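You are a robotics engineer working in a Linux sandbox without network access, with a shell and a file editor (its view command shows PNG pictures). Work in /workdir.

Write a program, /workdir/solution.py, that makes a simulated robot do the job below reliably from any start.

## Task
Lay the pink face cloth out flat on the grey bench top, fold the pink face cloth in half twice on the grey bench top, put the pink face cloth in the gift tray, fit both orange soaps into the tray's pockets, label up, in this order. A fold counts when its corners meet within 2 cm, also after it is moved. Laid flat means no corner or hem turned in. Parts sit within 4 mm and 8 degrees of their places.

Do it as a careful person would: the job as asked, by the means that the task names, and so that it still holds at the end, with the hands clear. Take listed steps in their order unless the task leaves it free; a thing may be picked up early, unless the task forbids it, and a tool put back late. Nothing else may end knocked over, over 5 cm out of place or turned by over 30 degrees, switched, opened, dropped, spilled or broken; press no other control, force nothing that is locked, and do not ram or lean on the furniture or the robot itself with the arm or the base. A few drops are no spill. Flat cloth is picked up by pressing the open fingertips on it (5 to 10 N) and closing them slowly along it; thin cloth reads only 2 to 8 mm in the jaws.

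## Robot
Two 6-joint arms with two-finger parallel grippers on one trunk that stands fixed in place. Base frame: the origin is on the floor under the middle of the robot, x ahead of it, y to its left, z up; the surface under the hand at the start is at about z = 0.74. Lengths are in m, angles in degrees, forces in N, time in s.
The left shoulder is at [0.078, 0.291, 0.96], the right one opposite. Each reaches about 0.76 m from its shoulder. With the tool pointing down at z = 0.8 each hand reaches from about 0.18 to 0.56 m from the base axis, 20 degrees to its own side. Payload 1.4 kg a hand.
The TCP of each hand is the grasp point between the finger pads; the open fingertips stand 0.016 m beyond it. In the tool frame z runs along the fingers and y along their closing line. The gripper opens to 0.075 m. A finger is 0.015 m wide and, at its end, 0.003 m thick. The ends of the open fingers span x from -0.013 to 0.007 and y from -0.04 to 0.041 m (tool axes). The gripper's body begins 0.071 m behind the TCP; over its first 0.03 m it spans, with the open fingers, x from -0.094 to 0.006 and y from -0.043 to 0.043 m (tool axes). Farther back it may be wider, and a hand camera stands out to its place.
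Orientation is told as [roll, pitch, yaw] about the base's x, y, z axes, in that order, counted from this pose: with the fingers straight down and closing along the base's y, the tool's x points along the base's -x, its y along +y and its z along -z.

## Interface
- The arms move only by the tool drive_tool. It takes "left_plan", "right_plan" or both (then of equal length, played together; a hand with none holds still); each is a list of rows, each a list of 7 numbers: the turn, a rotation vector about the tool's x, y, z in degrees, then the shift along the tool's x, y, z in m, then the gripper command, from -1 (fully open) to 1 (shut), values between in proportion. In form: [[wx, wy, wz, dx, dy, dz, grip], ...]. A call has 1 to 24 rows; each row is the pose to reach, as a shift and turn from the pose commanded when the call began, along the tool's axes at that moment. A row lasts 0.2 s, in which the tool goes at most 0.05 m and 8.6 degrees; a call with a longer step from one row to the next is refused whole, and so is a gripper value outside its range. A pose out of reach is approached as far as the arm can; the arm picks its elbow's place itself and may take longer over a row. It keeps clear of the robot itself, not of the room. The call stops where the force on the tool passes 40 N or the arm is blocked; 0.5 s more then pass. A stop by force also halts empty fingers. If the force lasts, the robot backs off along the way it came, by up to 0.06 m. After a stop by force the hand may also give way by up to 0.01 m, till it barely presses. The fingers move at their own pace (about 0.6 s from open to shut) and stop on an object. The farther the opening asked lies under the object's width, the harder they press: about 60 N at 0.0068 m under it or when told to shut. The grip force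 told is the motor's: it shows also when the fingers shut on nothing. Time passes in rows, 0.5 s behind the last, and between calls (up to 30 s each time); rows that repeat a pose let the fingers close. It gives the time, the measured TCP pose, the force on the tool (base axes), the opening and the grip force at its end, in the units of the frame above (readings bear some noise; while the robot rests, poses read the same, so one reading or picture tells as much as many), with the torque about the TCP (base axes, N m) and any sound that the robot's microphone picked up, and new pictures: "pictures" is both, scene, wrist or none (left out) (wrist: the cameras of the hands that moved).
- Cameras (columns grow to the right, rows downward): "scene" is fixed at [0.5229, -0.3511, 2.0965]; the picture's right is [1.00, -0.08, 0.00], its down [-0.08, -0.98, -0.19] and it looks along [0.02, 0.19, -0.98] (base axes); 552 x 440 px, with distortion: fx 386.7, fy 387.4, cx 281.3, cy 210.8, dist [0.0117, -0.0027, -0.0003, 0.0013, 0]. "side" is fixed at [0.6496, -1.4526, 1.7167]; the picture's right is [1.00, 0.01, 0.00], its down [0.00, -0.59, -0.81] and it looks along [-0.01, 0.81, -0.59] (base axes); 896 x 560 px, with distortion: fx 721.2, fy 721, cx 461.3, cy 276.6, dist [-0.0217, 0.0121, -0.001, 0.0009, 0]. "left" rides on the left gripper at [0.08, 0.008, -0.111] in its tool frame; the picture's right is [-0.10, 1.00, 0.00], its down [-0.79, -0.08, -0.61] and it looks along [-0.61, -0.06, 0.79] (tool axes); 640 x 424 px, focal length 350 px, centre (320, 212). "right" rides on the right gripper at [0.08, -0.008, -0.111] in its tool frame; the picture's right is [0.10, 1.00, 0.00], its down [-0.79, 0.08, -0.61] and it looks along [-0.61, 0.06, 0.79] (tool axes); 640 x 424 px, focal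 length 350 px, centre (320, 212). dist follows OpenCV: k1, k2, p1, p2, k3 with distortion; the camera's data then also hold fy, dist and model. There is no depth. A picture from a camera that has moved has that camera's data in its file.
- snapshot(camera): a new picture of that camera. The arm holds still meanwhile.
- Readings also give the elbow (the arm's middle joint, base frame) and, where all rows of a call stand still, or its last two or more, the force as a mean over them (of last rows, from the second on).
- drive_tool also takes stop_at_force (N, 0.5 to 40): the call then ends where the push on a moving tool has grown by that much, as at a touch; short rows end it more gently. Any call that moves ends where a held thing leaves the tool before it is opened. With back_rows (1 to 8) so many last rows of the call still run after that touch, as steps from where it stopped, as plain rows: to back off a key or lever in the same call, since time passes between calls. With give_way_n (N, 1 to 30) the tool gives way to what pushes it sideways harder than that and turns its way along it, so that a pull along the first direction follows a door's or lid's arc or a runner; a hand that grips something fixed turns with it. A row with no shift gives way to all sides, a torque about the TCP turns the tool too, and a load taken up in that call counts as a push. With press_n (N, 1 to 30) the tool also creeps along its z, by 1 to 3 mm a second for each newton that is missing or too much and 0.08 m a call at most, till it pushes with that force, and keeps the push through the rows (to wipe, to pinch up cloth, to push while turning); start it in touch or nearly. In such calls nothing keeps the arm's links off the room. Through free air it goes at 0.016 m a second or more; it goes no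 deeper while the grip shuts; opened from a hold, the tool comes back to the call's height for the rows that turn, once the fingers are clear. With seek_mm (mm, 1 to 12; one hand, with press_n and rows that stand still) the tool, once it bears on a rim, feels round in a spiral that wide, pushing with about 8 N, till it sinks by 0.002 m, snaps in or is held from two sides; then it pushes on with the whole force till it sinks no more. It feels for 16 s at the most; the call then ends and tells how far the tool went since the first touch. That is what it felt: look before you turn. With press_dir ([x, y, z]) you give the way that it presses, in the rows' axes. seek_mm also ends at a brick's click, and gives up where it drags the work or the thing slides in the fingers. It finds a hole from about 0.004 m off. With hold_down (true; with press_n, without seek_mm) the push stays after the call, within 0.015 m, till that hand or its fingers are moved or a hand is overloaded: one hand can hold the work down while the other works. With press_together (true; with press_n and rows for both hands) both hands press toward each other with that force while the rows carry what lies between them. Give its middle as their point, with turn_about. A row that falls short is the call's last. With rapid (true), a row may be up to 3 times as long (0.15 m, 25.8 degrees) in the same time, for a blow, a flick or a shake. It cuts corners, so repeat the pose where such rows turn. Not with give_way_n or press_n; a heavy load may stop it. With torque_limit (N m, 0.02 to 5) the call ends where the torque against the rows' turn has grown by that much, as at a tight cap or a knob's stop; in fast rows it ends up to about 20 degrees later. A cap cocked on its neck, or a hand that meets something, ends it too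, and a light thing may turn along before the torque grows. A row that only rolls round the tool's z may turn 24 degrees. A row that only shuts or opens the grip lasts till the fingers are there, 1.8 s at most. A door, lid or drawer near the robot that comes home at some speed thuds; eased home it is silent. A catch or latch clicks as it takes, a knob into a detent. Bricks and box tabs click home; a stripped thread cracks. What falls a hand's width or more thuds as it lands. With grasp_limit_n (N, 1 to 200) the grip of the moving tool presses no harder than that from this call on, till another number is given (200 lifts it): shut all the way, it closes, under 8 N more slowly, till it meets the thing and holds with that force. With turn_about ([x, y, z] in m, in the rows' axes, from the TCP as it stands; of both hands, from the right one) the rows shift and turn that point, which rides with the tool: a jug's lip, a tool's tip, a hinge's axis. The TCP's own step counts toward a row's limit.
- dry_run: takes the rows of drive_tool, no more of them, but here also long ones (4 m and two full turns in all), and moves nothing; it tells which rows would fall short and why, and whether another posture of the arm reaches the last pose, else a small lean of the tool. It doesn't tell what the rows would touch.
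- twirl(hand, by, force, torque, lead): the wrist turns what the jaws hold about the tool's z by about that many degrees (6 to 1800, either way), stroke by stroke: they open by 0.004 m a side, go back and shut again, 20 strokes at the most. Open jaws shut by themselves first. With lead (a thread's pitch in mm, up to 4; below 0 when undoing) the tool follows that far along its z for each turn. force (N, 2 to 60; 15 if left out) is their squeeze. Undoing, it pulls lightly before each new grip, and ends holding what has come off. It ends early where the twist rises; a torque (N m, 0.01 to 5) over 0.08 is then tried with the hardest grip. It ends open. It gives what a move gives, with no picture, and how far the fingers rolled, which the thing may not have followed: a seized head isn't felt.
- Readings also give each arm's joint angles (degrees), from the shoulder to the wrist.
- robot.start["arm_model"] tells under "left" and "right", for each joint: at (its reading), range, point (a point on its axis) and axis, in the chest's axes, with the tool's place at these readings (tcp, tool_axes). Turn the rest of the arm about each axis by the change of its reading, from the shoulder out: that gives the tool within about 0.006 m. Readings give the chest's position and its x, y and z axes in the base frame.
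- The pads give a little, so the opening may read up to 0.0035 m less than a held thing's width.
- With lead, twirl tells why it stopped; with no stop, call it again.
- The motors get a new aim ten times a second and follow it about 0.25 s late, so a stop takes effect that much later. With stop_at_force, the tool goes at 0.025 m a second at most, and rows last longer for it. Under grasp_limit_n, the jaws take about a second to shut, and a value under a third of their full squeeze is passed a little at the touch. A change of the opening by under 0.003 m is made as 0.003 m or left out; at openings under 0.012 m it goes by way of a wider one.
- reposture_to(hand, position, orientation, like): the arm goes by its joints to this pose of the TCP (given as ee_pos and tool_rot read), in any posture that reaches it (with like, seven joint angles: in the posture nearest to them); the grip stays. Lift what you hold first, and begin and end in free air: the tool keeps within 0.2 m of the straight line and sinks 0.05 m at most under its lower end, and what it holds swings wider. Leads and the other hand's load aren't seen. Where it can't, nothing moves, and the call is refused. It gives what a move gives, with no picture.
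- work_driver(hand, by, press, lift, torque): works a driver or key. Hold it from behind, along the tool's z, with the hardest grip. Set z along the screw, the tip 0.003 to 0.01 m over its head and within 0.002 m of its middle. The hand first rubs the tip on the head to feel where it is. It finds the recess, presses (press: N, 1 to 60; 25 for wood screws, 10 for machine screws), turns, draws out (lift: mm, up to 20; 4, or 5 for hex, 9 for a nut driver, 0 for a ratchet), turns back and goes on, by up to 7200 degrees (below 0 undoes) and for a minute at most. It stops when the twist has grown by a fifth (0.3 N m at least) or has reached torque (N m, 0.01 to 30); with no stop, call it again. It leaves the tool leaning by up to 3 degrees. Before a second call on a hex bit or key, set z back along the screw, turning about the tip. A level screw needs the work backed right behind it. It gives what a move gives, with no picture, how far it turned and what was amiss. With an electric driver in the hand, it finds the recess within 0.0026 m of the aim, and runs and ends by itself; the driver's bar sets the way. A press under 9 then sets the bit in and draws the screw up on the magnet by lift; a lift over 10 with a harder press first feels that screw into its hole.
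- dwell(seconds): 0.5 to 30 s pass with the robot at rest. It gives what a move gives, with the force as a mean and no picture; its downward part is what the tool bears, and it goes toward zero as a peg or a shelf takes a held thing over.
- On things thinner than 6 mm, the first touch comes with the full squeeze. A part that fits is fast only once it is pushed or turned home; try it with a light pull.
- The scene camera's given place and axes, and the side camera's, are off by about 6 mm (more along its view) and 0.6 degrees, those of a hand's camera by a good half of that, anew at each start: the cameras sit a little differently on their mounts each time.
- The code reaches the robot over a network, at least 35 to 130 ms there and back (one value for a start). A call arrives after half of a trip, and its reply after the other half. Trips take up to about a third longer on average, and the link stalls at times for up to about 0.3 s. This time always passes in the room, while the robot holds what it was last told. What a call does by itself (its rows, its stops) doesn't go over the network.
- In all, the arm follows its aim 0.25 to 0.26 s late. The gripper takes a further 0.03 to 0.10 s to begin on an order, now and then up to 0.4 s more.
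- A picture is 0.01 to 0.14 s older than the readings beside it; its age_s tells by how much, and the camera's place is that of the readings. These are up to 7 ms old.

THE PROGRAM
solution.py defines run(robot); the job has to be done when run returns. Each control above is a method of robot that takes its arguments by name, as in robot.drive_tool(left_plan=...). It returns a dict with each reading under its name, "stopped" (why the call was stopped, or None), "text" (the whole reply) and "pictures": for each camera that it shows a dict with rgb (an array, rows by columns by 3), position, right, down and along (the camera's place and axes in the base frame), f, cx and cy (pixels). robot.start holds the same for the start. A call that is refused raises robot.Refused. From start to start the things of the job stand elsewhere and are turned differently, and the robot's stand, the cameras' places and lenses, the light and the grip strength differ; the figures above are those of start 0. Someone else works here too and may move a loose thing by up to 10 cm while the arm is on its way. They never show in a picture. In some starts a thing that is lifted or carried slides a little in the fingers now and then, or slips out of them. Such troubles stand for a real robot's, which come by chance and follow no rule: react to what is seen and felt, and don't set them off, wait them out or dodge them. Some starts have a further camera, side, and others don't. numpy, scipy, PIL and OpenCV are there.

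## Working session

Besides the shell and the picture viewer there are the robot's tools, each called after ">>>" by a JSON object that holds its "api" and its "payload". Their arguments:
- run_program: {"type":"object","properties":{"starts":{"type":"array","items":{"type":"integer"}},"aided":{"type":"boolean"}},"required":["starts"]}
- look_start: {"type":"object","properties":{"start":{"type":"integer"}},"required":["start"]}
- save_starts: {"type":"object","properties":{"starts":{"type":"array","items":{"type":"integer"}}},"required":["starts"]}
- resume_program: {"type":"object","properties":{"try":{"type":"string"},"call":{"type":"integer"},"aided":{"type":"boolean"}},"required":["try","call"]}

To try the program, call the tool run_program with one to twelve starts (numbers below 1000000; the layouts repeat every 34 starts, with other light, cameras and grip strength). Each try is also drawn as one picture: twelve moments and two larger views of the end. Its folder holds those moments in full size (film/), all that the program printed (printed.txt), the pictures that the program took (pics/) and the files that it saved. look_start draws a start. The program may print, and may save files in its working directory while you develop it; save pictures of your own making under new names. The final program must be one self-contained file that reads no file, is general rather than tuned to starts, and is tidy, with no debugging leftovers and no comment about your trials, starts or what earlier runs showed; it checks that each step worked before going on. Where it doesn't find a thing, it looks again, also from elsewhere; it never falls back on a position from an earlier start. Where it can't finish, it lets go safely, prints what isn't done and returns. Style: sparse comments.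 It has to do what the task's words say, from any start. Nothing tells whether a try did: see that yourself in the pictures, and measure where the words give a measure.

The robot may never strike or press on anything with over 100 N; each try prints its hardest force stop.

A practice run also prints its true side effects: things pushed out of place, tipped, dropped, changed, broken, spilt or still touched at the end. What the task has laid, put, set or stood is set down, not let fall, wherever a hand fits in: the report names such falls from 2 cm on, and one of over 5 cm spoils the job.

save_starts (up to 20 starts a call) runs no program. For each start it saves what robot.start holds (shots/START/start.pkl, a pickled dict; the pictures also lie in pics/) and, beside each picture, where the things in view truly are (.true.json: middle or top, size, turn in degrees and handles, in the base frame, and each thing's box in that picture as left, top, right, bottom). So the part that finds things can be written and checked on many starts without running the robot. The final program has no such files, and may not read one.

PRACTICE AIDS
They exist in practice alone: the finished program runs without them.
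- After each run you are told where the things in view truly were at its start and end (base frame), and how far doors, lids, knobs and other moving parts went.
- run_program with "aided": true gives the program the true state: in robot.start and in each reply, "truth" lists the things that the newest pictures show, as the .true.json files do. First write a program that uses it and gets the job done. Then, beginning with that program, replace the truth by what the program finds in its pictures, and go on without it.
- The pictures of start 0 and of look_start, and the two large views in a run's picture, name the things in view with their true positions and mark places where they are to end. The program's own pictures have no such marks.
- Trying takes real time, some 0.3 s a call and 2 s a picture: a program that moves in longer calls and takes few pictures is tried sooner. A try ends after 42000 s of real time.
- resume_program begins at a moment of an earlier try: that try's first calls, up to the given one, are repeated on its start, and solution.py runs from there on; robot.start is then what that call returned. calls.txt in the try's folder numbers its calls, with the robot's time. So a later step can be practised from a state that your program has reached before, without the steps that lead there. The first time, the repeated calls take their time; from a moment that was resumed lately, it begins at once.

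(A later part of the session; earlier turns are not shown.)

```bash
cd /workdir; cat src/g_run.py; cat src/x31.py; cat src/x38.py; cat mk.sh; cat strip.py; cat q.py
```

```text
def run(robot):
    rig = Rig(robot)
    cloth, soaps = Cloth(rig), Soaps(rig)
    left = ['folding the cloth and putting it in the tray', 'fitting the soaps']
    try:
        for step in (cloth.finish, soaps.fill):
            step()
            left.pop(0)
    except (Failed, robot.Refused) as why:
        print(f'Not done: {" and ".join(left)} ({why}).')
    try:
        cloth.let_go()
        rig.park()
    except (Failed, robot.Refused) as why:
        print(f'The hands could not be parked ({why}).')
real_run=run
def run(robot):
    dev_reply(robot.start); VAR['cap']=CAP
    try: real_run(robot)
    except Exception: log('  | EXC',traceback.format_exc()[-600:])
    log('END',NOW[0],dev_misfit())
CAP=420
real_run=run
def run(robot):
    dev_reply(robot.start); VAR['cap']=CAP
    Soaps.fill=lambda self:None
    put=Cloth.put_in
    def put_in(self, outline):
        if not outline.is_folded(0.5,0.5): return outline
        VAR['cap']=CAP+80; put(self, outline); raise TimeoutError
    Cloth.put_in=put_in
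    try: real_run(robot)
    except TimeoutError: pass
    except Exception: log('  | EXC',traceback.format_exc()[-600:])
    log('END',NOW[0],dev_misfit())
CAP=240
#!/bin/sh
cd /workdir; cat src/a_base.py src/b_vision.py src/c_rig.py $(ls src/d_*.py 2>/dev/null) src/e_cloth.py $(ls src/f_*.py 2>/dev/null) src/z_dev.py keys.py "$@" > solution.py
import re
s=''.join(open(f'src/{n}.py').read() for n in ('a_base','b_vision','c_rig','d_things','e_cloth','f_soap','g_run'))
s='\n'.join(l for l in s.split('\n') if '#DEV' not in l)
s=re.sub(r'\n+(# -{20})',r'\n\n\n\1',s); s=re.sub(r'\n{4,}','\n\n\n',s).rstrip()+'\n'
assert not re.search(r'\b(VAR|DBG|log\(|dev_|NOW|TRUTH)',s.replace('np.log(','')),re.findall(r'.*\b(?:VAR|DBG|log\(|dev_|NOW|TRUTH).*',s)
open('solution.py','w').write(s); compile(s,'solution.py','exec'); print(len(s.split('\n')),'lines')
import re,glob,sys,numpy as np
def nums(s): return [float(x) for x in re.findall(r'-?\d+\.?\d*',s)]
def rows(runs):
  out=[]
  for r in runs:
    for f in sorted(glob.glob(f'runs/{r}_start*/log.txt')):
        c=dict(name=f.split('/')[1].replace('_start','_'),notes=[]); ph=None
        for l in open(f):
            l=l.rstrip().replace('np.float64','')
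            if l in('FOLD1','FOLD2','STOW'): ph=l
            if l.startswith(('NOTE','SHAKE','SLIDE')) or 'stopped in' in l: c['notes'].append((ph or '-')[-1]+':'+l.replace('NOTE ','').strip(" |['")[:12])
            if l.startswith('ST '):
                t=l.split()[1]; n=nums(l.split(t)[1].replace('B-A','').replace('C-D',''))
                if t=='fold1': c['f1']=np.array(n[:4])
                elif 'max=' in l and (t=='fold2' or t not in c or t=='stow'): c[t]=np.array(n[:6]); c[t+'m']=n[6]; c[t+'z']=n[7:11]
            if l.startswith('BED'): c['bed']=nums(l)
            if ph=='STOW' and l.startswith('  pinch'): c['w']=float(re.search(r'w=([\d.]+)',l)[1])*1000; c['ez']=nums(l.split('e=')[1])[2]
            if ph=='STOW' and l.startswith('  gauge'): c['g']=nums(l)
            if ph=='STOW' and l.startswith('  LEVEL'): c['lev']=nums(l)[1:]
        out.append(c)
  return out
f=lambda v:' '.join(f'{int(round(x)):3d}' for x in v)
if __name__=='__main__':
  R=rows(sys.argv[1:])
  for c in R:
    if 'stow' in c: print(c['name'],'f1',f(c['f1']),'|f2',f(c['fold2']),f"m{c['fold2m']:.0f}",'|d',f(c['stow']-c['fold2']),f"M{c['stowm']:.0f}",'|held',f(c['held']),f"w{c['w']:.1f} ez{c['ez']:.0f} ar{c['bed'][4]:.3f}",*c['notes'])
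    else: print(c['name'],'f1',f(c.get('f1',[])),'|f2',f(c.get('fold2',[])),*c['notes'])
  S=[c for c in R if 'stow' in c and c['stowm']<35]
  for k,v in (('f1',[c['f1'] for c in S]),('f2',[c['fold2'] for c in S]),('d',[c['stow']-c['fold2'] for c in S]),('fin',[c['stow'] for c in S]),('bed',[c['bed'][:4] for c in S])):
    print(k.ljust(4),np.round(np.mean(v,0),1).tolist(),np.round(np.std(v,0),1).tolist())
  v=np.array([c['stow'] for c in S]); CD=v[:,2:4]-v[:,4:6]; CB=v[:,2:4]-v[:,0:2]
  print('fin CD',CD.mean(0).round(1),CD.std(0).round(1),'CB',CB.mean(0).round(1),CB.std(0).round(1),'ok',sum(c['stowm']<=20 for c in S),'of',len(R))
```

```bash
cd /workdir; sed -n 236,500p src/e_cloth.py
```

```text
            log('  skim', round(1000 * z), [rig.width(h) for h in spots])  #DEV
            empty = [h for h in empty if rig.width(h) < 0.002]
            if not empty:
                return True
            go((0, z + 0.012))
        return False

    def carry(self, ways, turns=None, step=0.02, **options):
        """Take the fingertips through their stops; False if the cloth is lost on the way."""
        done = self.rig.move(self.paths(ways, turns), step=step, check=True, **options)
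        dev_show(self.rig, list(ways), 'carry')  #DEV
        return done and all(self.rig.width(h) > 0.0008 for h in ways)

    def let_go(self):
        """Bring whatever is held down to the bench, open and lift off."""
        rig, width = self.rig, 0.045
        paths = {}
        for hand in HANDS:
            p, R = rig.arms[hand].goal
            if tips(p, R)[2] > BENCH + 0.045 and 0.0008 < rig.width(hand) < 0.025:
                paths[hand] = [(*leaning(hand, tips(p, R)[:2], 0.04, R), None)]
        if paths:
            rig.move(paths)
        poses = {h: rig.arms[h].goal for h in HANDS if rig.arms[h].width < 0.025}
        if poses:
            rig.move({h: [(p + f * width / 2 * abs(R[2, 1]) * UP, R, f * width) for f in (0.3, 0.65, 1)]
                      for h, (p, R) in poses.items()}, hold=1)
        rig.rise(HANDS, 0.1)

    def attempt(self, step, *details):
        """Make a step, let go whatever comes of it, and look again."""
        if NOW[0] > VAR['cap']: raise TimeoutError  #DEV
        try:
            step(*details)
        except (Failed, self.rig.robot.Refused) as why:
            print(f'A step was cut short: {why}')
            log('NOTE cut short', why)  #DEV
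        self.let_go()
        return self.look()

    # Spreading

    def staleness(self, xy):
        return sum(norm(xy - old) < 0.03 for old in self.tried[-10:] + 4 * self.doubled)

    def hems(self, outline):
        """Pairs of corners that may be the ends of one hem: (doubt, corner, next corner), the likeliest first."""
        corners = [c for c in outline.corners if sum(norm(c.xy - old) < 0.045 for old in self.doubled) < 2]
        found = []
        for i, a in enumerate(corners):
            for b in (corners[(i + k) % len(corners)] for k in (1, 2, 3)[:len(corners) - 1]):
                length = norm(b.xy - a.xy)
                doubt = (abs(length - CLOTH) + outline.bulge(a, b)
                         + 0.002 * (max(a.angle - 100, 0) + max(b.angle - 100, 0)))
                if doubt < 0.065 and length < CLOTH + 0.02:
                    found.append((1000 * doubt + 5 * (self.staleness(a.xy) + self.staleness(b.xy)), a, b))
        return sorted(found, key=lambda f: f[0])

    def lay_stop(self, hand, x, z):
        return self.place(0.025 + x, SIGN[hand] * (CLOTH / 2 - 0.018)), z

    def hem_holds(self, a, b):
        """Ways for both hands to take a hem by its ends: (cost, spots, orientations at the end)."""
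        inward = left_of(unit(b.xy - a.xy))
        for pair, by_edge in itertools.product(((a, b), (b, a)), (True, False)):
            ends, side = dict(zip(HANDS, pair)), unit(pair[0].xy - pair[1].xy)
            square = wrap(bearing(left_of(self.ahead)) - bearing(side))
            if abs(square) > 92:
                continue
            if by_edge:
                places = {h: c.xy - SIGN[h] * 0.018 * side + 0.012 * inward for h, c in ends.items()}
                options = {h: grasps(h, places[h] + self.shift[h], along(inward, 7), 20) for h in HANDS}
            else:
                places = {h: c.xy + 0.02 * c.inward for h, c in ends.items()}
                options = {h: grasps(h, places[h] + self.shift[h], across(c.inward), 40) for h, c in ends.items()}
            for hand in HANDS:
                xy, z = self.lay_stop(hand, 0, 0)
                finals = [tool(yaw_of(R) + square, 12) for _, R in options[hand]]
                options[hand] = [o for o, R in zip(options[hand], finals)
                                 if abs(wrap(yaw_of(R) - bearing(xy - base_of(hand)[:2]))) < 106]
            found = pair_of_grasps(places, options, 0.025)
            if found:
                cost, turns = found
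                spots = {h: Spot(places[h] + 0.016 * inward, c.xy, turns[h], inward) if by_edge
                         else Spot(places[h], c.xy, turns[h]) for h, c in ends.items()}
                cost = (0.2 * cost + 0.1 * abs(square) + 0.5 * max(abs(square) - 68, 0)
                        + (0 if by_edge else 15 + 20 * (pair[0] is b)))
                yield cost, spots, {h: tool(yaw_of(turns[h]) + square, 12) for h in HANDS}

    def hang_and_lay(self, outline, spots, turns):
        """Lift a hem till the cloth hangs free, then draw it down flat toward the robot."""
        log('LAY', 'corner' if spots['left'].inward is None else 'edge', *[s.mark.round(2) for s in spots.values()])  #DEV

        def ways(*stops):
            return {h: [self.lay_stop(h, share * x, z) for x, z in stops] for h in HANDS}

        share = 1.0
        while share > 0.75 and max(norm(way[0][0] + self.shift[h] - base_of(h)[:2])
                                   for h, way in ways((0.34, 0)).items()) > 0.73:
            share -= 0.02

        self.tried += [s.mark for s in spots.values()]
        if not (self.pinch(outline.points, spots, 0.044)
                and self.carry({h: [(s.at, 0.04)] for h, s in spots.items()}, {h: s.R for h, s in spots.items()})):
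            return
        # A thick hold may be a crease and not a corner: it is used only when met for the second time.
        doubled = [h for h in spots if self.rig.width(h) > 0.0056]
        if doubled and not self.doubled:
            log('NOTE doubled')  #DEV
            self.doubled = [spots[h].mark for h in doubled]
            return
        self.doubled = 2 * [self.place(0, SIGN[h] * CLOTH / 2) for h in doubled]
        if self.carry(ways((0.15, 0.2), (0.26, 0.31), (0.34, 0.295)), turns, 0.03, hold=3):
            self.carry(ways((0.34, 0.275), (0.34, 0.275), (0.25, 0.24), (0.16, 0.165), (0.095, 0.09), (0.06, 0.055),
                            (0.035, 0.032), (0.015, 0.017), (0, 0.008)), turns, 0.12, rapid=True)

    def drags_to_bring(self, outline, a, b):
        """Drags by either end of a hem, costed by how well it then lies for both hands."""
        drags = []
        for corner, other, sign in ((a, b, 1), (b, a, -1)):
            for x in np.arange(0.0, 0.26, 0.03):
                for y in np.arange(-0.13, 0.2, 0.03):
                    to = self.place(x, y)
                    swing, buckle = swing_of(corner.xy, outline.centre, to)
                    if buckle < 20 and norm(to - corner.xy) > 0.05:
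                        end = to + rz(math.radians(swing))[:2, :2] @ (other.xy - corner.xy)
                        cost = (norm(to - self.place(0.04, 0.13 * sign)) ** 2
                                + norm(end - self.place(0.04, -0.13 * sign)) ** 2
                                + 20 * min((end - self.near) @ self.ahead + 0.03, 0) ** 2)
                        drags.append((cost + 0.01 * self.staleness(corner.xy) + 0.001 * buckle, corner, to))
        return drags

    def drags_to_open(self, outline):
        """Long outward drags, by the corners that look most like the cloth's own."""
        drags = []
        for corner in outline.corners:
            for x, y, cost in ((-0.03, 0.12, 0), (-0.03, 0.04, 3), (0, -0.12, 15), (0.24, 0.17, 45), (0.2, -0.1, 55)):
                to = self.place(x, y)
                way = to - corner.xy
                if norm(way) > 0.08:
                    cost += (2 * max(corner.angle - 100, 0) + 15 * self.staleness(corner.xy)
                             + 20 * unit(way) @ corner.inward + 250 * (corner.xy - outline.centre) @ self.ahead
                             + 200 * max(0.23 - norm(way), 0) + 1.5 * swing_of(corner.xy, outline.centre, to)[1])
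                    drags.append((cost, corner, to))
        return drags

    def within_reach(self, drags):
        """For each corner its cheapest drag that a hand can make: (hand, spot, where to)."""
        options, done = {}, set()
        for _, corner, to in sorted(drags, key=lambda d: d[0]):
            at = corner.xy + 0.02 * corner.inward
            if corner not in options:
                options[corner] = [(*o, h) for h in HANDS
                                   for o in grasps(h, at + self.shift[h], across(corner.inward), 60)[:1]]
            usable = [o for o in options[corner] if norm(to - base_of(o[2])[:2]) < 0.62]
            if usable and corner not in done:
                done.add(corner)
                _, R, hand = min(usable, key=lambda o: o[0])
                yield hand, Spot(at, corner.xy, R), to

    def drag(self, outline, hand, spot, to):
        self.tried.append(spot.mark)
        log('PULL', hand, spot.mark, to)  #DEV
        if self.pinch(outline.points, {hand: spot}, 0.044, 3):
            way, azimuth = to - spot.mark, bearing(to - base_of(hand)[:2])
            yaw = wrap(yaw_of(spot.R) - azimuth) + swing_of(spot.mark, outline.centre, to)[0]
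            if self.carry({hand: [(spot.at + 0.15 * way, 0.04)]}, {hand: spot.R}, 0.03):
                self.doubled = []
                self.carry({hand: [(spot.at + 0.9 * way, 0.025), (spot.at + way, 0.007)]},
                           {hand: tool(azimuth + np.clip(yaw, -95, 95))}, 0.03)

    def shake_out(self, outline):
        """Lift the cloth by one point till it hangs free, and draw it down over the work area."""
        holds = []
        for corner, depth in itertools.product(outline.corners, (0.025, 0.045, 0.07)):
            at = corner.xy + depth * corner.inward
            inside, outside = -self.overhang(at), (abs(self.in_tray(at)) - TRAY[:2]).max()
            for hand in HANDS if max(inside, outside) > 0.033 else ():
                holds += [(cost + 600 * depth + 25 * self.staleness(corner.xy), hand, Spot(at, corner.xy, R), inside > 0)
                          for cost, R in grasps(hand, at + self.shift[hand], across(corner.inward), 60)[:1]]
        if not holds:
            raise Failed('no hand can pinch the cloth')
        _, hand, spot, on_bed = min(holds, key=lambda h: h[0])
        log('SHAKE', hand, spot.at, on_bed)  #DEV
        self.tried.append(spot.mark)
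        self.doubled = []
        base, near = base_of(hand)[:2], self.place(0, 0.05 * SIGN[hand] - 0.03)
        far = near + 0.22 * self.ahead
        far = base + min(norm(far - base), 0.62) * unit(far - base)
        turn = {hand: tool(bearing(far - base))}
        if (self.pinch(outline.points, {hand: spot}, 0.044, 3, level=BED_LEVEL * on_bed)
                and self.carry({hand: [(spot.at, 0.1)]}, {hand: spot.R})
                and self.carry({hand: [(spot.at, 0.33), (far, 0.4)]}, turn, 0.035, hold=4)):
            self.carry({hand: [(far, 0.3), ((far + near) / 2, 0.1), (near, 0.025), (near, 0.007)]}, turn, 0.035)

    def moves(self, outline):
        """The moves that may spread the cloth further, the best first."""
        hems = self.hems(outline) if outline.area > 0.56 * CLOTH ** 2 else []
        holds = [(doubt + cost, *hold) for doubt, *hem in hems[:4] for cost, *hold in self.hem_holds(*hem)]
        log('  holds', [round(h[0]) for h in holds], [round(h[0]) for h in hems])  #DEV
        for cost, *hold in sorted(holds, key=lambda h: h[0])[:3]:
            if cost < hems[0][0] + 55:
                yield self.hang_and_lay, *hold
        for drags in [self.drags_to_bring(outline, *hem[1:]) for hem in hems[:1]] + [self.drags_to_open(outline)]:
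            for drag in self.within_reach(drags):
                yield self.drag, *drag
        yield self.shake_out,

    def spread(self, outline, tangled):
        """Work on the cloth till it lies flat where both hands can fold it."""
        stuck, best, idle = 0, 0.0, 6 * tangled
        for _ in range(40):
            if outline.is_flat() and self.near_corners(outline):
                return outline
            if outline.area > best + 0.002:
                best, idle = outline.area, idle * (not best)
            if idle > 5 or self.touches_tray(outline):
                moves, best, idle = [(self.shake_out,)], 0.0, -1
            else:
                moves = list(itertools.islice(self.moves(outline), stuck // 2 + 1))
            move, *details = moves[stuck // 2 % len(moves)]
            before, outline = outline, self.attempt(move, outline, *details)
            stuck, idle = stuck + 1 if outline.is_like(before) else 0, idle + 1
        raise Failed('the cloth does not lie flat')

    # Folding

    def frame_of(self, outline, ahead=None):
        """The outline's corners, near left, near right, far right, far left, and its axes."""
        quad = outline.quad()
        quad = np.roll(quad, -int(np.argmin((quad + np.roll(quad, -1, 0)) @ (self.ahead if ahead is None else ahead))), 0)
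        return quad, unit(quad[2] + quad[3] - quad[0] - quad[1]), unit(quad[0] + quad[3] - quad[1] - quad[2])

    def steady(self, hand, *poses, least=-12):
        """Orientations of one pitch for the fingertips at places (xy, yaw, roll), or None."""
        for pitch in sorted(range(least, 45, 2), key=abs):
            turns = [tool(yaw, pitch, roll) for _, yaw, roll in poses]
            places = [xy + self.shift[hand] for xy, *_ in poses]
            if all(reaches(hand, over(xy + k * unit(xy - base_of(hand)[:2]), z, R), R)
                   for xy, R in zip(places, turns) for k, z in ((-0.006, -0.02), (0.012, 0), (0.012, 0.04))):
                return turns
        return None

    def near_corners(self, outline):
        """The pinches for the first fold, if the flat cloth lies well for it."""
        quad, u, v = self.frame_of(outline)
        if norm((quad[0] + quad[1]) / 2 - self.near) > 0.07 or u @ self.ahead < 0.95:
            return None
        spots = {}
        for hand, corner in zip(HANDS, quad):
            s = SIGN[hand]
            at, yaw = corner - s * 0.022 * v + 0.036 * u, bearing(-s * v)
            turns = self.steady(hand, (at - 0.019 * u, yaw, s * 5), (corner - s * 0.022 * v + 0.13 * u, yaw, 0), least=14)
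            if not turns:
                return None
            spots[hand] = Spot(at, corner, turns[1], u, 0.003)
        return spots

    def unroll(self, pins, level, width, rock=0.0, sweep=0.0, draw=0.0):
        """Undo a pinch: one finger pins the layers down while the other lets their edge out.

        The pinning finger leaves by a `sweep` over the edge, which lays it down if it still stands.
        """
        def stop(spot, w, z, out):
            xy, *rest = spot.stop(w, z, rock * w)
```

```bash
cd /workdir; cat j1.py; python3 q.py 066 068; cat src/z_dev.py
```

```text
import numpy as np,sys
from q import rows
from scipy.optimize import minimize
R=[c for c in rows(['056','057','058','062','063','068']) if 'fold2' in c and 'f1' in c]
R=[c for c in R if c['fold2m']<33]
new=np.array([c['name'][:3]>='062' for c in R])
F1=np.array([c['f1'] for c in R]); F2=np.array([c['fold2'] for c in R])
print(len(R),'old',F1[~new].mean(0).round(1),F2[~new].mean(0).round(1),'\nnew',F1[new].mean(0).round(1),F2[new].mean(0).round(1))
for M in (F1,F2):
    M[~new]+=M[new].mean(0)-M[~new].mean(0)
X=np.c_[np.ones(len(R)),F1-F1.mean(0)]
co=np.linalg.lstsq(X,F2,rcond=None)[0]; res=F2-X@co
np.set_printoptions(suppress=True,precision=2,linewidth=150)
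print('coef rows: 1,BAu,BAv,CDu,CDv; cols Bx By Cx Cy Dx Dy\n',co); print('sd f1',F1.std(0),'sd f2',F2.std(0),'res',res.std(0)); print(np.corrcoef(np.c_[F1,res].T))
S=[c for c in R if c['name'][:3]=='068']; D=np.array([c['stow']-c['fold2'] for c in S])
def mx(P,mode):
    P=np.concatenate([np.zeros((len(P),1,2)),P.reshape(-1,3,2)],1)
    pr=[(0,1),(1,2),(2,3),(0,3)]+([(0,2),(1,3)] if mode=='all' else [])
    return np.max([np.linalg.norm(P[:,i]-P[:,j],axis=1) for i,j in pr],0)
rng=np.random.default_rng(0); N=20000
def g(M): return rng.multivariate_normal(np.zeros(M.shape[1]),np.cov(M.T),N)
e1,e2,e3=g(F1),g(res),g(D)
def sim(x,k1=1,k2=1,k3=1,mode='all',soft=0):
    df=k1*e1+[x[0],x[2],x[1],x[2]]
    f1=F1.mean(0)+df; f2=co[0]+df@co[1:]+k2*e2+[0,0,x[3],x[4],x[3],x[4]]; fin=f2+D.mean(0)+k3*e3
    m=[np.maximum(np.linalg.norm(f1[:,:2],axis=1),np.linalg.norm(f1[:,2:],axis=1)),mx(f2,mode),mx(fin,mode)]
    if soft: return -np.mean(1/(1+np.exp(np.max(m[soft-1:],0)-20.3)))
    return [float(np.mean(v<20.3).round(2)) for v in m+[np.maximum(m[1],m[2]),np.max(m,0)]]
print('now f1,f2,fin,f2&fin,all',sim(np.zeros(5)),sim(np.zeros(5),mode='adj'))
for soft in (2,1):
  for k in ((1,1,1),(0.5,1,1),(1,0.5,1),(1,1,0.5),(0.5,0.5,1)):
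    x=minimize(lambda x:sim(x,*k,soft=soft),np.zeros(5),method='Powell',options=dict(xtol=0.1,ftol=1e-3)).x
    print(soft,k,x.round(1),sim(x,*k),sim(x,*k,mode='adj'))
066_342 f1  |f2 
068_706 f1  -3 -13  16 -17 |f2 -14   1 -11  -1  -6  17 m18 |d   5   6   6  -3  14 -14 M17 |held  -4   1 -22   2 -16  14 w11.6 ez6 ar0.265 -:level right 
068_707 f1  10  -8  18 -14 |f2  -7 -12  -5 -11   7   3 m21 |d  -3  -2  -3  -2   1 -12 M19 |held   0 -12 -14 -11 -17  -2 w10.9 ez5 ar0.262
068_708 f1  -6 -18   0 -19 |f2 -17   7 -13   7  -4   5 m18 |d   7  -3   3  -5   1  -4 M11 |held  -2   6 -23   7 -16   3 w9.2 ez3 ar0.267
068_709 f1  -3 -15   5 -17 |f2 -13   4 -10   9   1  13 m16 |d   8  -1   9  -7  14 -15 M21 |held   0   0 -15   7  -6   4 w10.6 ez3 ar0.251 W:stopped in r
068_710 f1   0 -16   8 -19 |f2 -16  -1 -17   7  -6  17 m21 |d   5  -2   1  -2   4  -8 M17 |held  -5  -4 -11   1 -21   9 w10.6 ez8 ar0.236 -:level right 
068_711 f1   3  -7  -3 -13 |f2  -6  -3  -6  -3  10   3 m17 |d  -2  -4  -6  -8  -6 -14 M17 |held   1  -8  -6  -9  -2  -6 w9.9 ez11 ar0.238 -:level right  W:again
068_712 f1  -2 -15  10 -13 |f2 -14   0 -16   2   1  21 m26 |d   2   2  -2   2  -7 -10 M19 |held  -2   0  -8   2 -10  12 w11.0 ez4 ar0.251
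068_713 f1   4  -9  15 -15 |f2  -7  -4  -7  -1   7  14 m22 |d  -3  -1   0  -8   0 -16 M17 |held  -6  -5 -16  -1 -11   4 w11.5 ez7 ar0.252 -:stopped in r 1:again 2:thin 0.0058
068_715 f1   4 -12   3 -11 |f2 -12  -4  -8  -2   7  -2 m18 |d   9  -2   4  -4  12  -7 M24 |held  -3  -5 -11   0  -8  -3 w11.3 ez12 ar0.232
068_716 f1   7 -13   7 -14 |f2 -11  -8 -12  -1  -1   6 m17 |d   5  -3   3   0   4 -12 M14 |held  -7  -8 -11   1 -23   4 w11.3 ez3 ar0.260
068_718 f1   6 -14   9 -15 |f2 -13  -6 -13   9  -1  10 m20 |d   6  -2   2  -4   5  -8 M16 |held  -4  -8  -9   8 -15  10 w11.2 ez9 ar0.261
068_720 f1   7  -9  10 -15 |f2 -10  -8 -11   5   3  11 m23 |d  -1  -1  -5  -3  -3 -11 M16 |held   8 -15  -4  -4  -8   0 w10.9 ez10 ar0.249 -:level right  1:level right  1:again 1:again
f1   [2.2, -12.4, 8.2, -15.2] [4.8, 3.3, 6.1, 2.3]
f2   [-11.7, -2.8, -10.8, 1.7, 1.5, 9.8] [3.4, 5.2, 3.6, 5.7, 5.2, 6.6]
d    [3.2, -1.1, 1.0, -3.7, 3.2, -10.9] [4.2, 2.6, 4.3, 2.9, 6.8, 3.5]
fin  [-8.5, -3.9, -9.8, -2.0, 4.8, -1.1] [2.6, 6.3, 5.0, 6.2, 7.0, 6.6]
bed  [-92.8, 49.7, -80.2, 67.8] [5.4, 7.0, 8.9, 7.4]
fin CD [-14.5  -0.9] [3.6 4.4] CB [-1.2  1.9] [3.6 6.9] ok 10 of 13
import time, traceback
np.set_printoptions(precision=3, suppress=True, linewidth=220)
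LOG = open('log.txt', 'w'); T0 = time.time(); TRUTH = {}; NOW = [0]; VAR = {}
def log(*a): print(*a, file=LOG, flush=True)
def dev_reply(r):
    NOW[0] = r.get('time_s', NOW[0])
    soaps = []
    for t in r.get('truth') or []:
        TRUTH[t['name']] = t
        if 'guest soap' in t['name']: soaps.append(t)
    if soaps: TRUTH['soaps'] = soaps
    extra = [l for l in r['text'].split('\n') if l.startswith(('stopped', 'left hand', 'right hand', 'sound', 'heard'))]
    if extra: log('  |', str(extra)[:230])
def dev_show(rig, hands, tag):
    for h in ([hands] if isinstance(hands, str) else hands):
        p, R = rig.pose(h); L = rig.reply
        log(f"  {tag:7s} t={L['time_s']:.0f} {h[0]} p={p} e={((p - rig.arms[h].goal[0]) * 1000).round(1)} rot={np.round(L[h + '_tool_rot'])} F={np.round(L.get(h + '_mean force', L[h + '_wrist_force']))} w={L[h + '_width']} ff={L[h + '_finger_force']}")
def dev_side(rig):
    try: dev_reply(rig.robot.snapshot(camera='side'))
    except Exception: pass
def dev_outline(o):
    c = TRUTH.get('pink face cloth'); s = ''
    if c:
        oc = np.array(c['own_corners']); s = f"open={c['lies_open']} top={c['top_z']} oc={oc.round(3).tolist()}"
    log(f"LOOK t={NOW[0]:.0f}/{time.time() - T0:.0f} area={o.area / CLOTH ** 2:.2f} angles={[round(k.angle) for k in o.corners]} {s}")
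def dev_gaps(tag, u, v):
    c = TRUTH.get('pink face cloth')
    if not c: return
    oc = np.array(c['own_corners']); B = np.array([u, v])
    log('GAPS', tag, ' '.join(f"{i}-{j}:{((B @ (oc[i, :2] - oc[j, :2])) * 1000).round().astype(int).tolist()}" for i, j in ((1, 0), (2, 3), (0, 3), (1, 2))), 'z', ((oc[:, 2] - BENCH) * 1000).round().astype(int).tolist(), 'max', round(1000 * max(norm(a[:2] - b[:2]) for a in oc for b in oc)))
def which(robot):
    k = np.array(robot.start['pictures']['scene']['position'])
    return min(KEYS, key=lambda i: np.linalg.norm(KEYS[i] - k))

def dev_pose(pose): return f"{(pose[0] * 1000).round(1)} {Rot.from_matrix(pose[1]).as_euler('xyz', degrees=True).round(1)}".replace('  ', ' ')
def dev_misfit():
    t = TRUTH.get('wooden gift tray')
    if not t: return ''
    tray = level_pose(t['centre'], 0.772, t['yaw'])
    fits = [(misfit(level_pose(s['centre'], s['centre'][2], s['yaw']), tray, k), s['tilt']) for s in TRUTH.get('soaps', []) for k in (0, 1)]
    return ' '.join(f"true {(f[0][0] * 1000).round(1)} {f[0][1]:.0f} {f[1]}" for f in fits if norm(f[0][0][:2]) < 0.04) + f" tray {t['centre'][:2]} {t['yaw']}"

def dev_resync(rig):
    for h in HANDS:
        R = tool(55 * SIGN[h]); p = over((0.21, 0.53 * SIGN[h]), 0.17, R)
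        rig.reply = rig.robot.reposture_to(hand=h, position=p.tolist(), orientation=Rot.from_matrix(R @ DOWN).as_euler('xyz', degrees=True).tolist())
        rig.arms[h].sent = rig.arms[h].goal = (p, R)
def true_pairs(u, v):
    """fold 1: {hand: top - bottom}"""
    oc = np.array(TRUTH['pink face cloth']['own_corners']); k = np.argsort(-oc[:, :2] @ v); out = {}
    for h, pair in zip(HANDS, (k[:2], k[2:])):
        b, t = pair[np.argsort(oc[pair, 2])]; out[h] = (t, b)
    return out
def dev_state(tag, u, v):
    c = TRUTH['pink face cloth']; oc = np.array(c['own_corners']); B = np.array([u, v]); P = VAR.get('pairs')
    if not P: return
    r = lambda a: np.round(np.asarray(a) * 1000).astype(int).tolist()
    A, Bq, C, D = P['right'][1], P['right'][0], P['left'][0], P['left'][1]
    d = lambda i, j: r(B @ (oc[i, :2] - oc[j, :2]))
    far = norm(oc[A, :2] - oc[D, :2]) > 0.15
    log('ST', tag, f"B-A{d(Bq, A)} C-D{d(C, D)}" if far else f"B{d(Bq, A)} C{d(C, A)} D{d(D, A)} max={round(1000 * max(norm(a[:2] - b[:2]) for a in oc for b in oc))}",
        'z', r(oc[[A, Bq, C, D], 2] - BENCH), 'A', r(B @ oc[A, :2]), *(['D', r(B @ oc[D, :2])] if far else []), 'top', r(c['top_z'] - BENCH), f't={NOW[0]:.0f}')
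    SHOTS.append((NOW[0], tag, oc[[A, Bq, C, D]].tolist())); __import__('json').dump(SHOTS, open('shots.json', 'w'))
SHOTS = []
dev_gaps = dev_state
def dev_track(tag, job, u, v):
    """own corners (ordered as at the flat look) and fingertips, in u, v"""
    oc = np.array(TRUTH['pink face cloth']['own_corners'])[VAR['order']]; B = np.array([u, v])
    r = lambda a: np.round(np.asarray(a) * 1000).astype(int).tolist()
    f = lambda p: r(np.r_[B @ p[:2], p[2] - BENCH])
    log('TR', tag, 'L tip', f(tips(*job.rig.pose('left'))), 'C', f(oc[0]), 'D', f(oc[3]), 'sh', r(B @ job.shift['left']), '| R tip', f(tips(*job.rig.pose('right'))), 'B', f(oc[1]), 'A', f(oc[2]), 'sh', r(B @ job.shift['right']), 'top', r(TRUTH['pink face cloth']['top_z'] - BENCH))
def dev_order(quad):
    oc = np.array(TRUTH['pink face cloth']['own_corners'])[:, :2]
    VAR['order'] = k = [int(np.argmin(np.linalg.norm((oc - oc.mean(0)) - (q - quad.mean(0)), axis=1))) for q in quad]
    VAR['pairs'] = dict(left=(k[0], k[3]), right=(k[1], k[2]))
def dev_bite(job, spots, u, v):
    job.rig.stay(HANDS, pictures='wrist'); dev_reply(job.rig.robot.snapshot(camera='scene')); dev_track('pinch', job, u, v)
    oc = np.array(TRUTH['pink face cloth']['own_corners'])[VAR['order']]
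    log('BITE', *[f"{h[0]} gauged {(s.at - s.mark) @ u * 1000:.0f} true {265 - (oc[j, :2] - oc[i, :2]) @ u * 1000:.0f}" for (h, s), (i, j) in zip(spots.items(), ((0, 3), (1, 2)))])
def dev_view(job, tag, hand, xy, way):
    P = VAR['pairs']; oc = np.array(TRUTH['pink face cloth']['own_corners'])[[P['right'][1], P['right'][0], P['left'][0], P['left'][1]]]
    rig = job.rig; pic = dict(rig.reply['pictures'][hand]); pic['rgb'] = np.asarray(pic['rgb'], np.uint8)
    __import__('pickle').dump(dict(pic=pic, pose=rig.pose(hand), hand=hand, xy=xy + job.shift[hand], way=way, oc=oc, mounts=rig.arms[hand].mounts, floor=job.floor[hand]), open(f'view_{tag}_{NOW[0]:.0f}.pkl', 'wb'))
    log('  view', tag, hand)

def dev_tray(job, o):
    w = job.spine; c = points_of(job.tray, BED)[:2]; rel = (o.points - c) @ np.array([w, left_of(w)]).T
    log('BED along', (rel[:, 0].min() * 1000).round(), (rel[:, 0].max() * 1000).round(), 'across', (rel[:, 1].min() * 1000).round(), (rel[:, 1].max() * 1000).round(), 'area', round(o.area / CLOTH ** 2, 3), 'overhang', round(job.overhang(o.points), 3), 'tray', job.tray[0][:2].round(3))
def quiet(f):
    def g(*a, **k):
        try: return f(*a, **k)
        except (KeyError, TypeError): return None
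    return g
dev_state, dev_track, dev_order, dev_misfit = map(quiet, (dev_state, dev_track, dev_order, dev_misfit))
def dev_crease(job, quad, u, v, turns):
    if not VAR.get('crease'): return
    rig, keep, out = job.rig, dict(job.shift), []
    for corner, s, R in ((quad[1], 1, turns[1]), (quad[0], -1, turns[0])):
        spot = Spot(corner + s * 0.04 * v + 0.035 * u, corner + s * 0.035 * v, R)
        above = lambda z: job.paths({'left': [spot.stop(0.053, z)]})
        rig.travel({'left': above(0.07)['left'][0][:2]}, 0.053, then=above(0.035), hold=1)
        rig.settle(['left'], 0.003, 2); rig.stay(['left'], pictures='wrist')
        c = job.sight('left', quad, spot.mark, 0.03, z=0.011)
        out += [np.array([u, v]) @ (job.shift['left'] - keep['left']) * 1000 if c is not None else None]
        job.shift = dict(keep); rig.rise(['left'], 0.07)
    log('CREASE', out)

def dev_phase(job, tag, layers):
    if VAR.get('phase') and layers == 1 and 'uv' in VAR:
        job.rig.stay(HANDS, pictures='wrist'); dev_track(tag, job, *VAR['uv']); dev_show(job.rig, HANDS, tag)
```

```bash
cd /workdir; python3 j1.py; sed -n 500,535p src/e_cloth.py; grep -n "def span_of" -A32 src/*.py | cut -d- -f3- | head -60
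```

```text
68 old [ -1.8 -12.4   4.2 -15.2] [-11.3   1.6 -10.7   4.3   1.2   7.9] 
new [  0.9 -12.3   7.1 -15.9] [-11.7  -0.7 -11.1   3.    0.8   8.5]
coef rows: 1,BAu,BAv,CDu,CDv; cols Bx By Cx Cy Dx Dy
 [[-11.71  -0.68 -11.15   3.03   0.79   8.53]
 [  0.01  -0.94   0.05  -0.75   0.12  -0.43]
 [  0.87   0.04   0.66   0.     0.93  -0.62]
 [ -0.01  -0.1   -0.11  -0.21  -0.02   0.5 ]
 [  0.06  -0.16  -0.1    0.09   0.2    0.44]]
sd f1 [5.   3.86 6.07 3.74] sd f2 [3.75 5.12 3.35 5.77 5.46 6.02] res [1.21 1.24 2.13 3.98 3.2  4.56]
[[ 1.    0.59  0.22  0.32 -0.    0.   -0.   -0.    0.    0.  ]
 [ 0.59  1.   -0.    0.53 -0.   -0.    0.   -0.    0.   -0.  ]
 [ 0.22 -0.    1.   -0.35 -0.    0.   -0.    0.    0.    0.  ]
 [ 0.32  0.53 -0.35  1.   -0.   -0.    0.   -0.    0.   -0.  ]
 [-0.   -0.   -0.   -0.    1.   -0.12  0.12 -0.08  0.17  0.05]
 [ 0.   -0.    0.   -0.   -0.12  1.    0.21  0.07  0.12 -0.09]
 [-0.    0.   -0.    0.    0.12  0.21  1.   -0.34  0.19 -0.34]
 [-0.   -0.    0.   -0.   -0.08  0.07 -0.34  1.    0.13  0.52]
 [ 0.    0.    0.    0.    0.17  0.12  0.19  0.13  1.   -0.14]
 [ 0.   -0.    0.   -0.    0.05 -0.09 -0.34  0.52 -0.14  1.  ]]
now f1,f2,fin,f2&fin,all [0.67, 0.73, 0.63, 0.51, 0.36] [0.67, 0.86, 0.73, 0.66, 0.45]
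2 (1, 1, 1) [ 0.3 -3.2 -0.6 -1.2 -1.6] [0.71, 0.84, 0.62, 0.55, 0.4] [0.71, 0.9, 0.72, 0.68, 0.49]
2 (0.5, 1, 1) [ 0.2 -3.1 -1.6 -1.  -1.2] [0.83, 0.94, 0.71, 0.68, 0.56] [0.83, 0.98, 0.81, 0.81, 0.66]
2 (1, 0.5, 1) [ 0.7 -2.8 -0.7 -1.3 -1.1] [0.69, 0.93, 0.72, 0.68, 0.48] [0.69, 0.96, 0.8, 0.77, 0.54]
2 (1, 1, 0.5) [ 0.9 -3.3 -1.  -1.5 -2. ] [0.68, 0.85, 0.77, 0.69, 0.48] [0.68, 0.91, 0.83, 0.78, 0.53]
2 (0.5, 0.5, 1) [ 1.  -2.9 -1.7 -1.1 -0.1] [0.82, 0.99, 0.82, 0.81, 0.66] [0.82, 1.0, 0.89, 0.89, 0.73]
1 (1, 1, 1) [ 1.6 -5.8  2.3 -2.1 -0.6] [0.9, 0.85, 0.56, 0.52, 0.47] [0.9, 0.91, 0.63, 0.61, 0.55]
1 (0.5, 1, 1) [ 1.8 -5.4  0.7 -1.9 -0.5] [0.99, 0.94, 0.67, 0.65, 0.64] [0.99, 0.97, 0.74, 0.74, 0.72]
1 (1, 0.5, 1) [ 2.1 -5.4  2.2 -2.1 -0.3] [0.9, 0.95, 0.66, 0.64, 0.57] [0.9, 0.98, 0.71, 0.7, 0.62]
1 (1, 1, 0.5) [ 2.3 -5.5  2.1 -2.8 -1.1] [0.9, 0.86, 0.68, 0.63, 0.57] [0.9, 0.91, 0.72, 0.7, 0.62]
1 (0.5, 0.5, 1) [ 3.  -5.4  0.7 -1.9  0.7] [0.99, 0.99, 0.78, 0.78, 0.77] [0.99, 1.0, 0.83, 0.83, 0.82]
            xy, *rest = spot.stop(w, z, rock * w)
            return xy + (draw * np.clip((w - 0.014) / 0.035, 0, 1) - out * sweep) * spot.inward, *rest

        def stops(*steps):
            return {h: [stop(s, w, self.floor[h] + level + z, out) for w, z, out in steps] for h, s in pins.items()}

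        widths = np.linspace(0.014, width, math.ceil((width - 0.014) / 0.009) + 1)
        self.carry(stops(*[(w, 0, 0) for w in widths]), hold=1)
        dev_phase(self, 'open', len(pins) % 2 + 1)  #DEV
        self.carry(stops((width, 0.009, 0), (width, 0.018, 0.1), (width, 0.025, 0.8), (width, 0.047, 1)))
        dev_phase(self, 'swept', len(pins) % 2 + 1)  #DEV

    def spans(self, hands, way, layers):
        """The length of the fold's lower part as each hand sees it, or None."""
        spans = []
        for hand in hands:
            out = left_of(way) * SIGN[hand]
            heights = self.lift[hand] + self.floor[hand] + np.array([0.001 + 0.004 * layers, 0.011 * layers])
            spans.append(span_of(self.rig.hand_view(hand), tips(*self.rig.pose(hand))[:2], way, out, heights))
        log('  SPAN', [s and round(1000 * s, 1) for s in spans], 0)  #DEV
        return None if None in spans else np.array(spans)

    def lay_on(self, shape, marks, ends, turns, way, layers, stages):
        """Bring held edges down on `ends` by sight, steeply so that nothing slides, and let them unroll.

        Each stage is (stops, search, trust, spans, gains). The cameras look along the hem and judge that
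        distance poorly, so it counts only by a share. The crease is steered to `spans` from the far edge.
        The gains are for its place, for its slant, and for taking back what earlier stages have pulled.
        """
        rig, start, side, ends, pulled = self.rig, dict(self.shift), left_of(way), dict(ends), 0.0

        def approach(*stops, **options):
            return self.carry({h: [(xy - x * way, self.floor[h] + z) for x, z in stops] for h, xy in ends.items()},
                              turns, 0.015, hold=1, **options)

        for stops, search, trust, wanted, gains in stages:
src/b_vision.py:251:def span_of(view, xy, way, out, heights):
    """The length of a fold's lower part from its free end to its crease, along the side near xy; or None."""
    span = 0.0
    for ahead, z in zip((way, -way), heights):
        patch = Patch(view, xy - 0.17, xy + 0.17, 0.0008, BENCH + z)
        mask = cv2.morphologyEx(patch.pink(), cv2.MORPH_CLOSE, np.ones((5, 5), np.uint8))
        contours = cv2.findContours(mask, cv2.RETR_EXTERNAL, cv2.CHAIN_APPROX_NONE)[0]
        if not contours:
            return None
        x, y = np.array([ahead, out]) @ (patch.place(max(contours, key=cv2.contourArea)[:, 0]) - xy).T
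        end = abs(y - 0.015) < 0.05
        end &= x > x[end].max(initial=0) - 0.02
        depth = y[end].max(initial=0) - y
        lane = end & (depth > 0.025) & (depth < 0.06)
        if not lane.any():
            return None
        span += np.median(x[lane])
    return span
```

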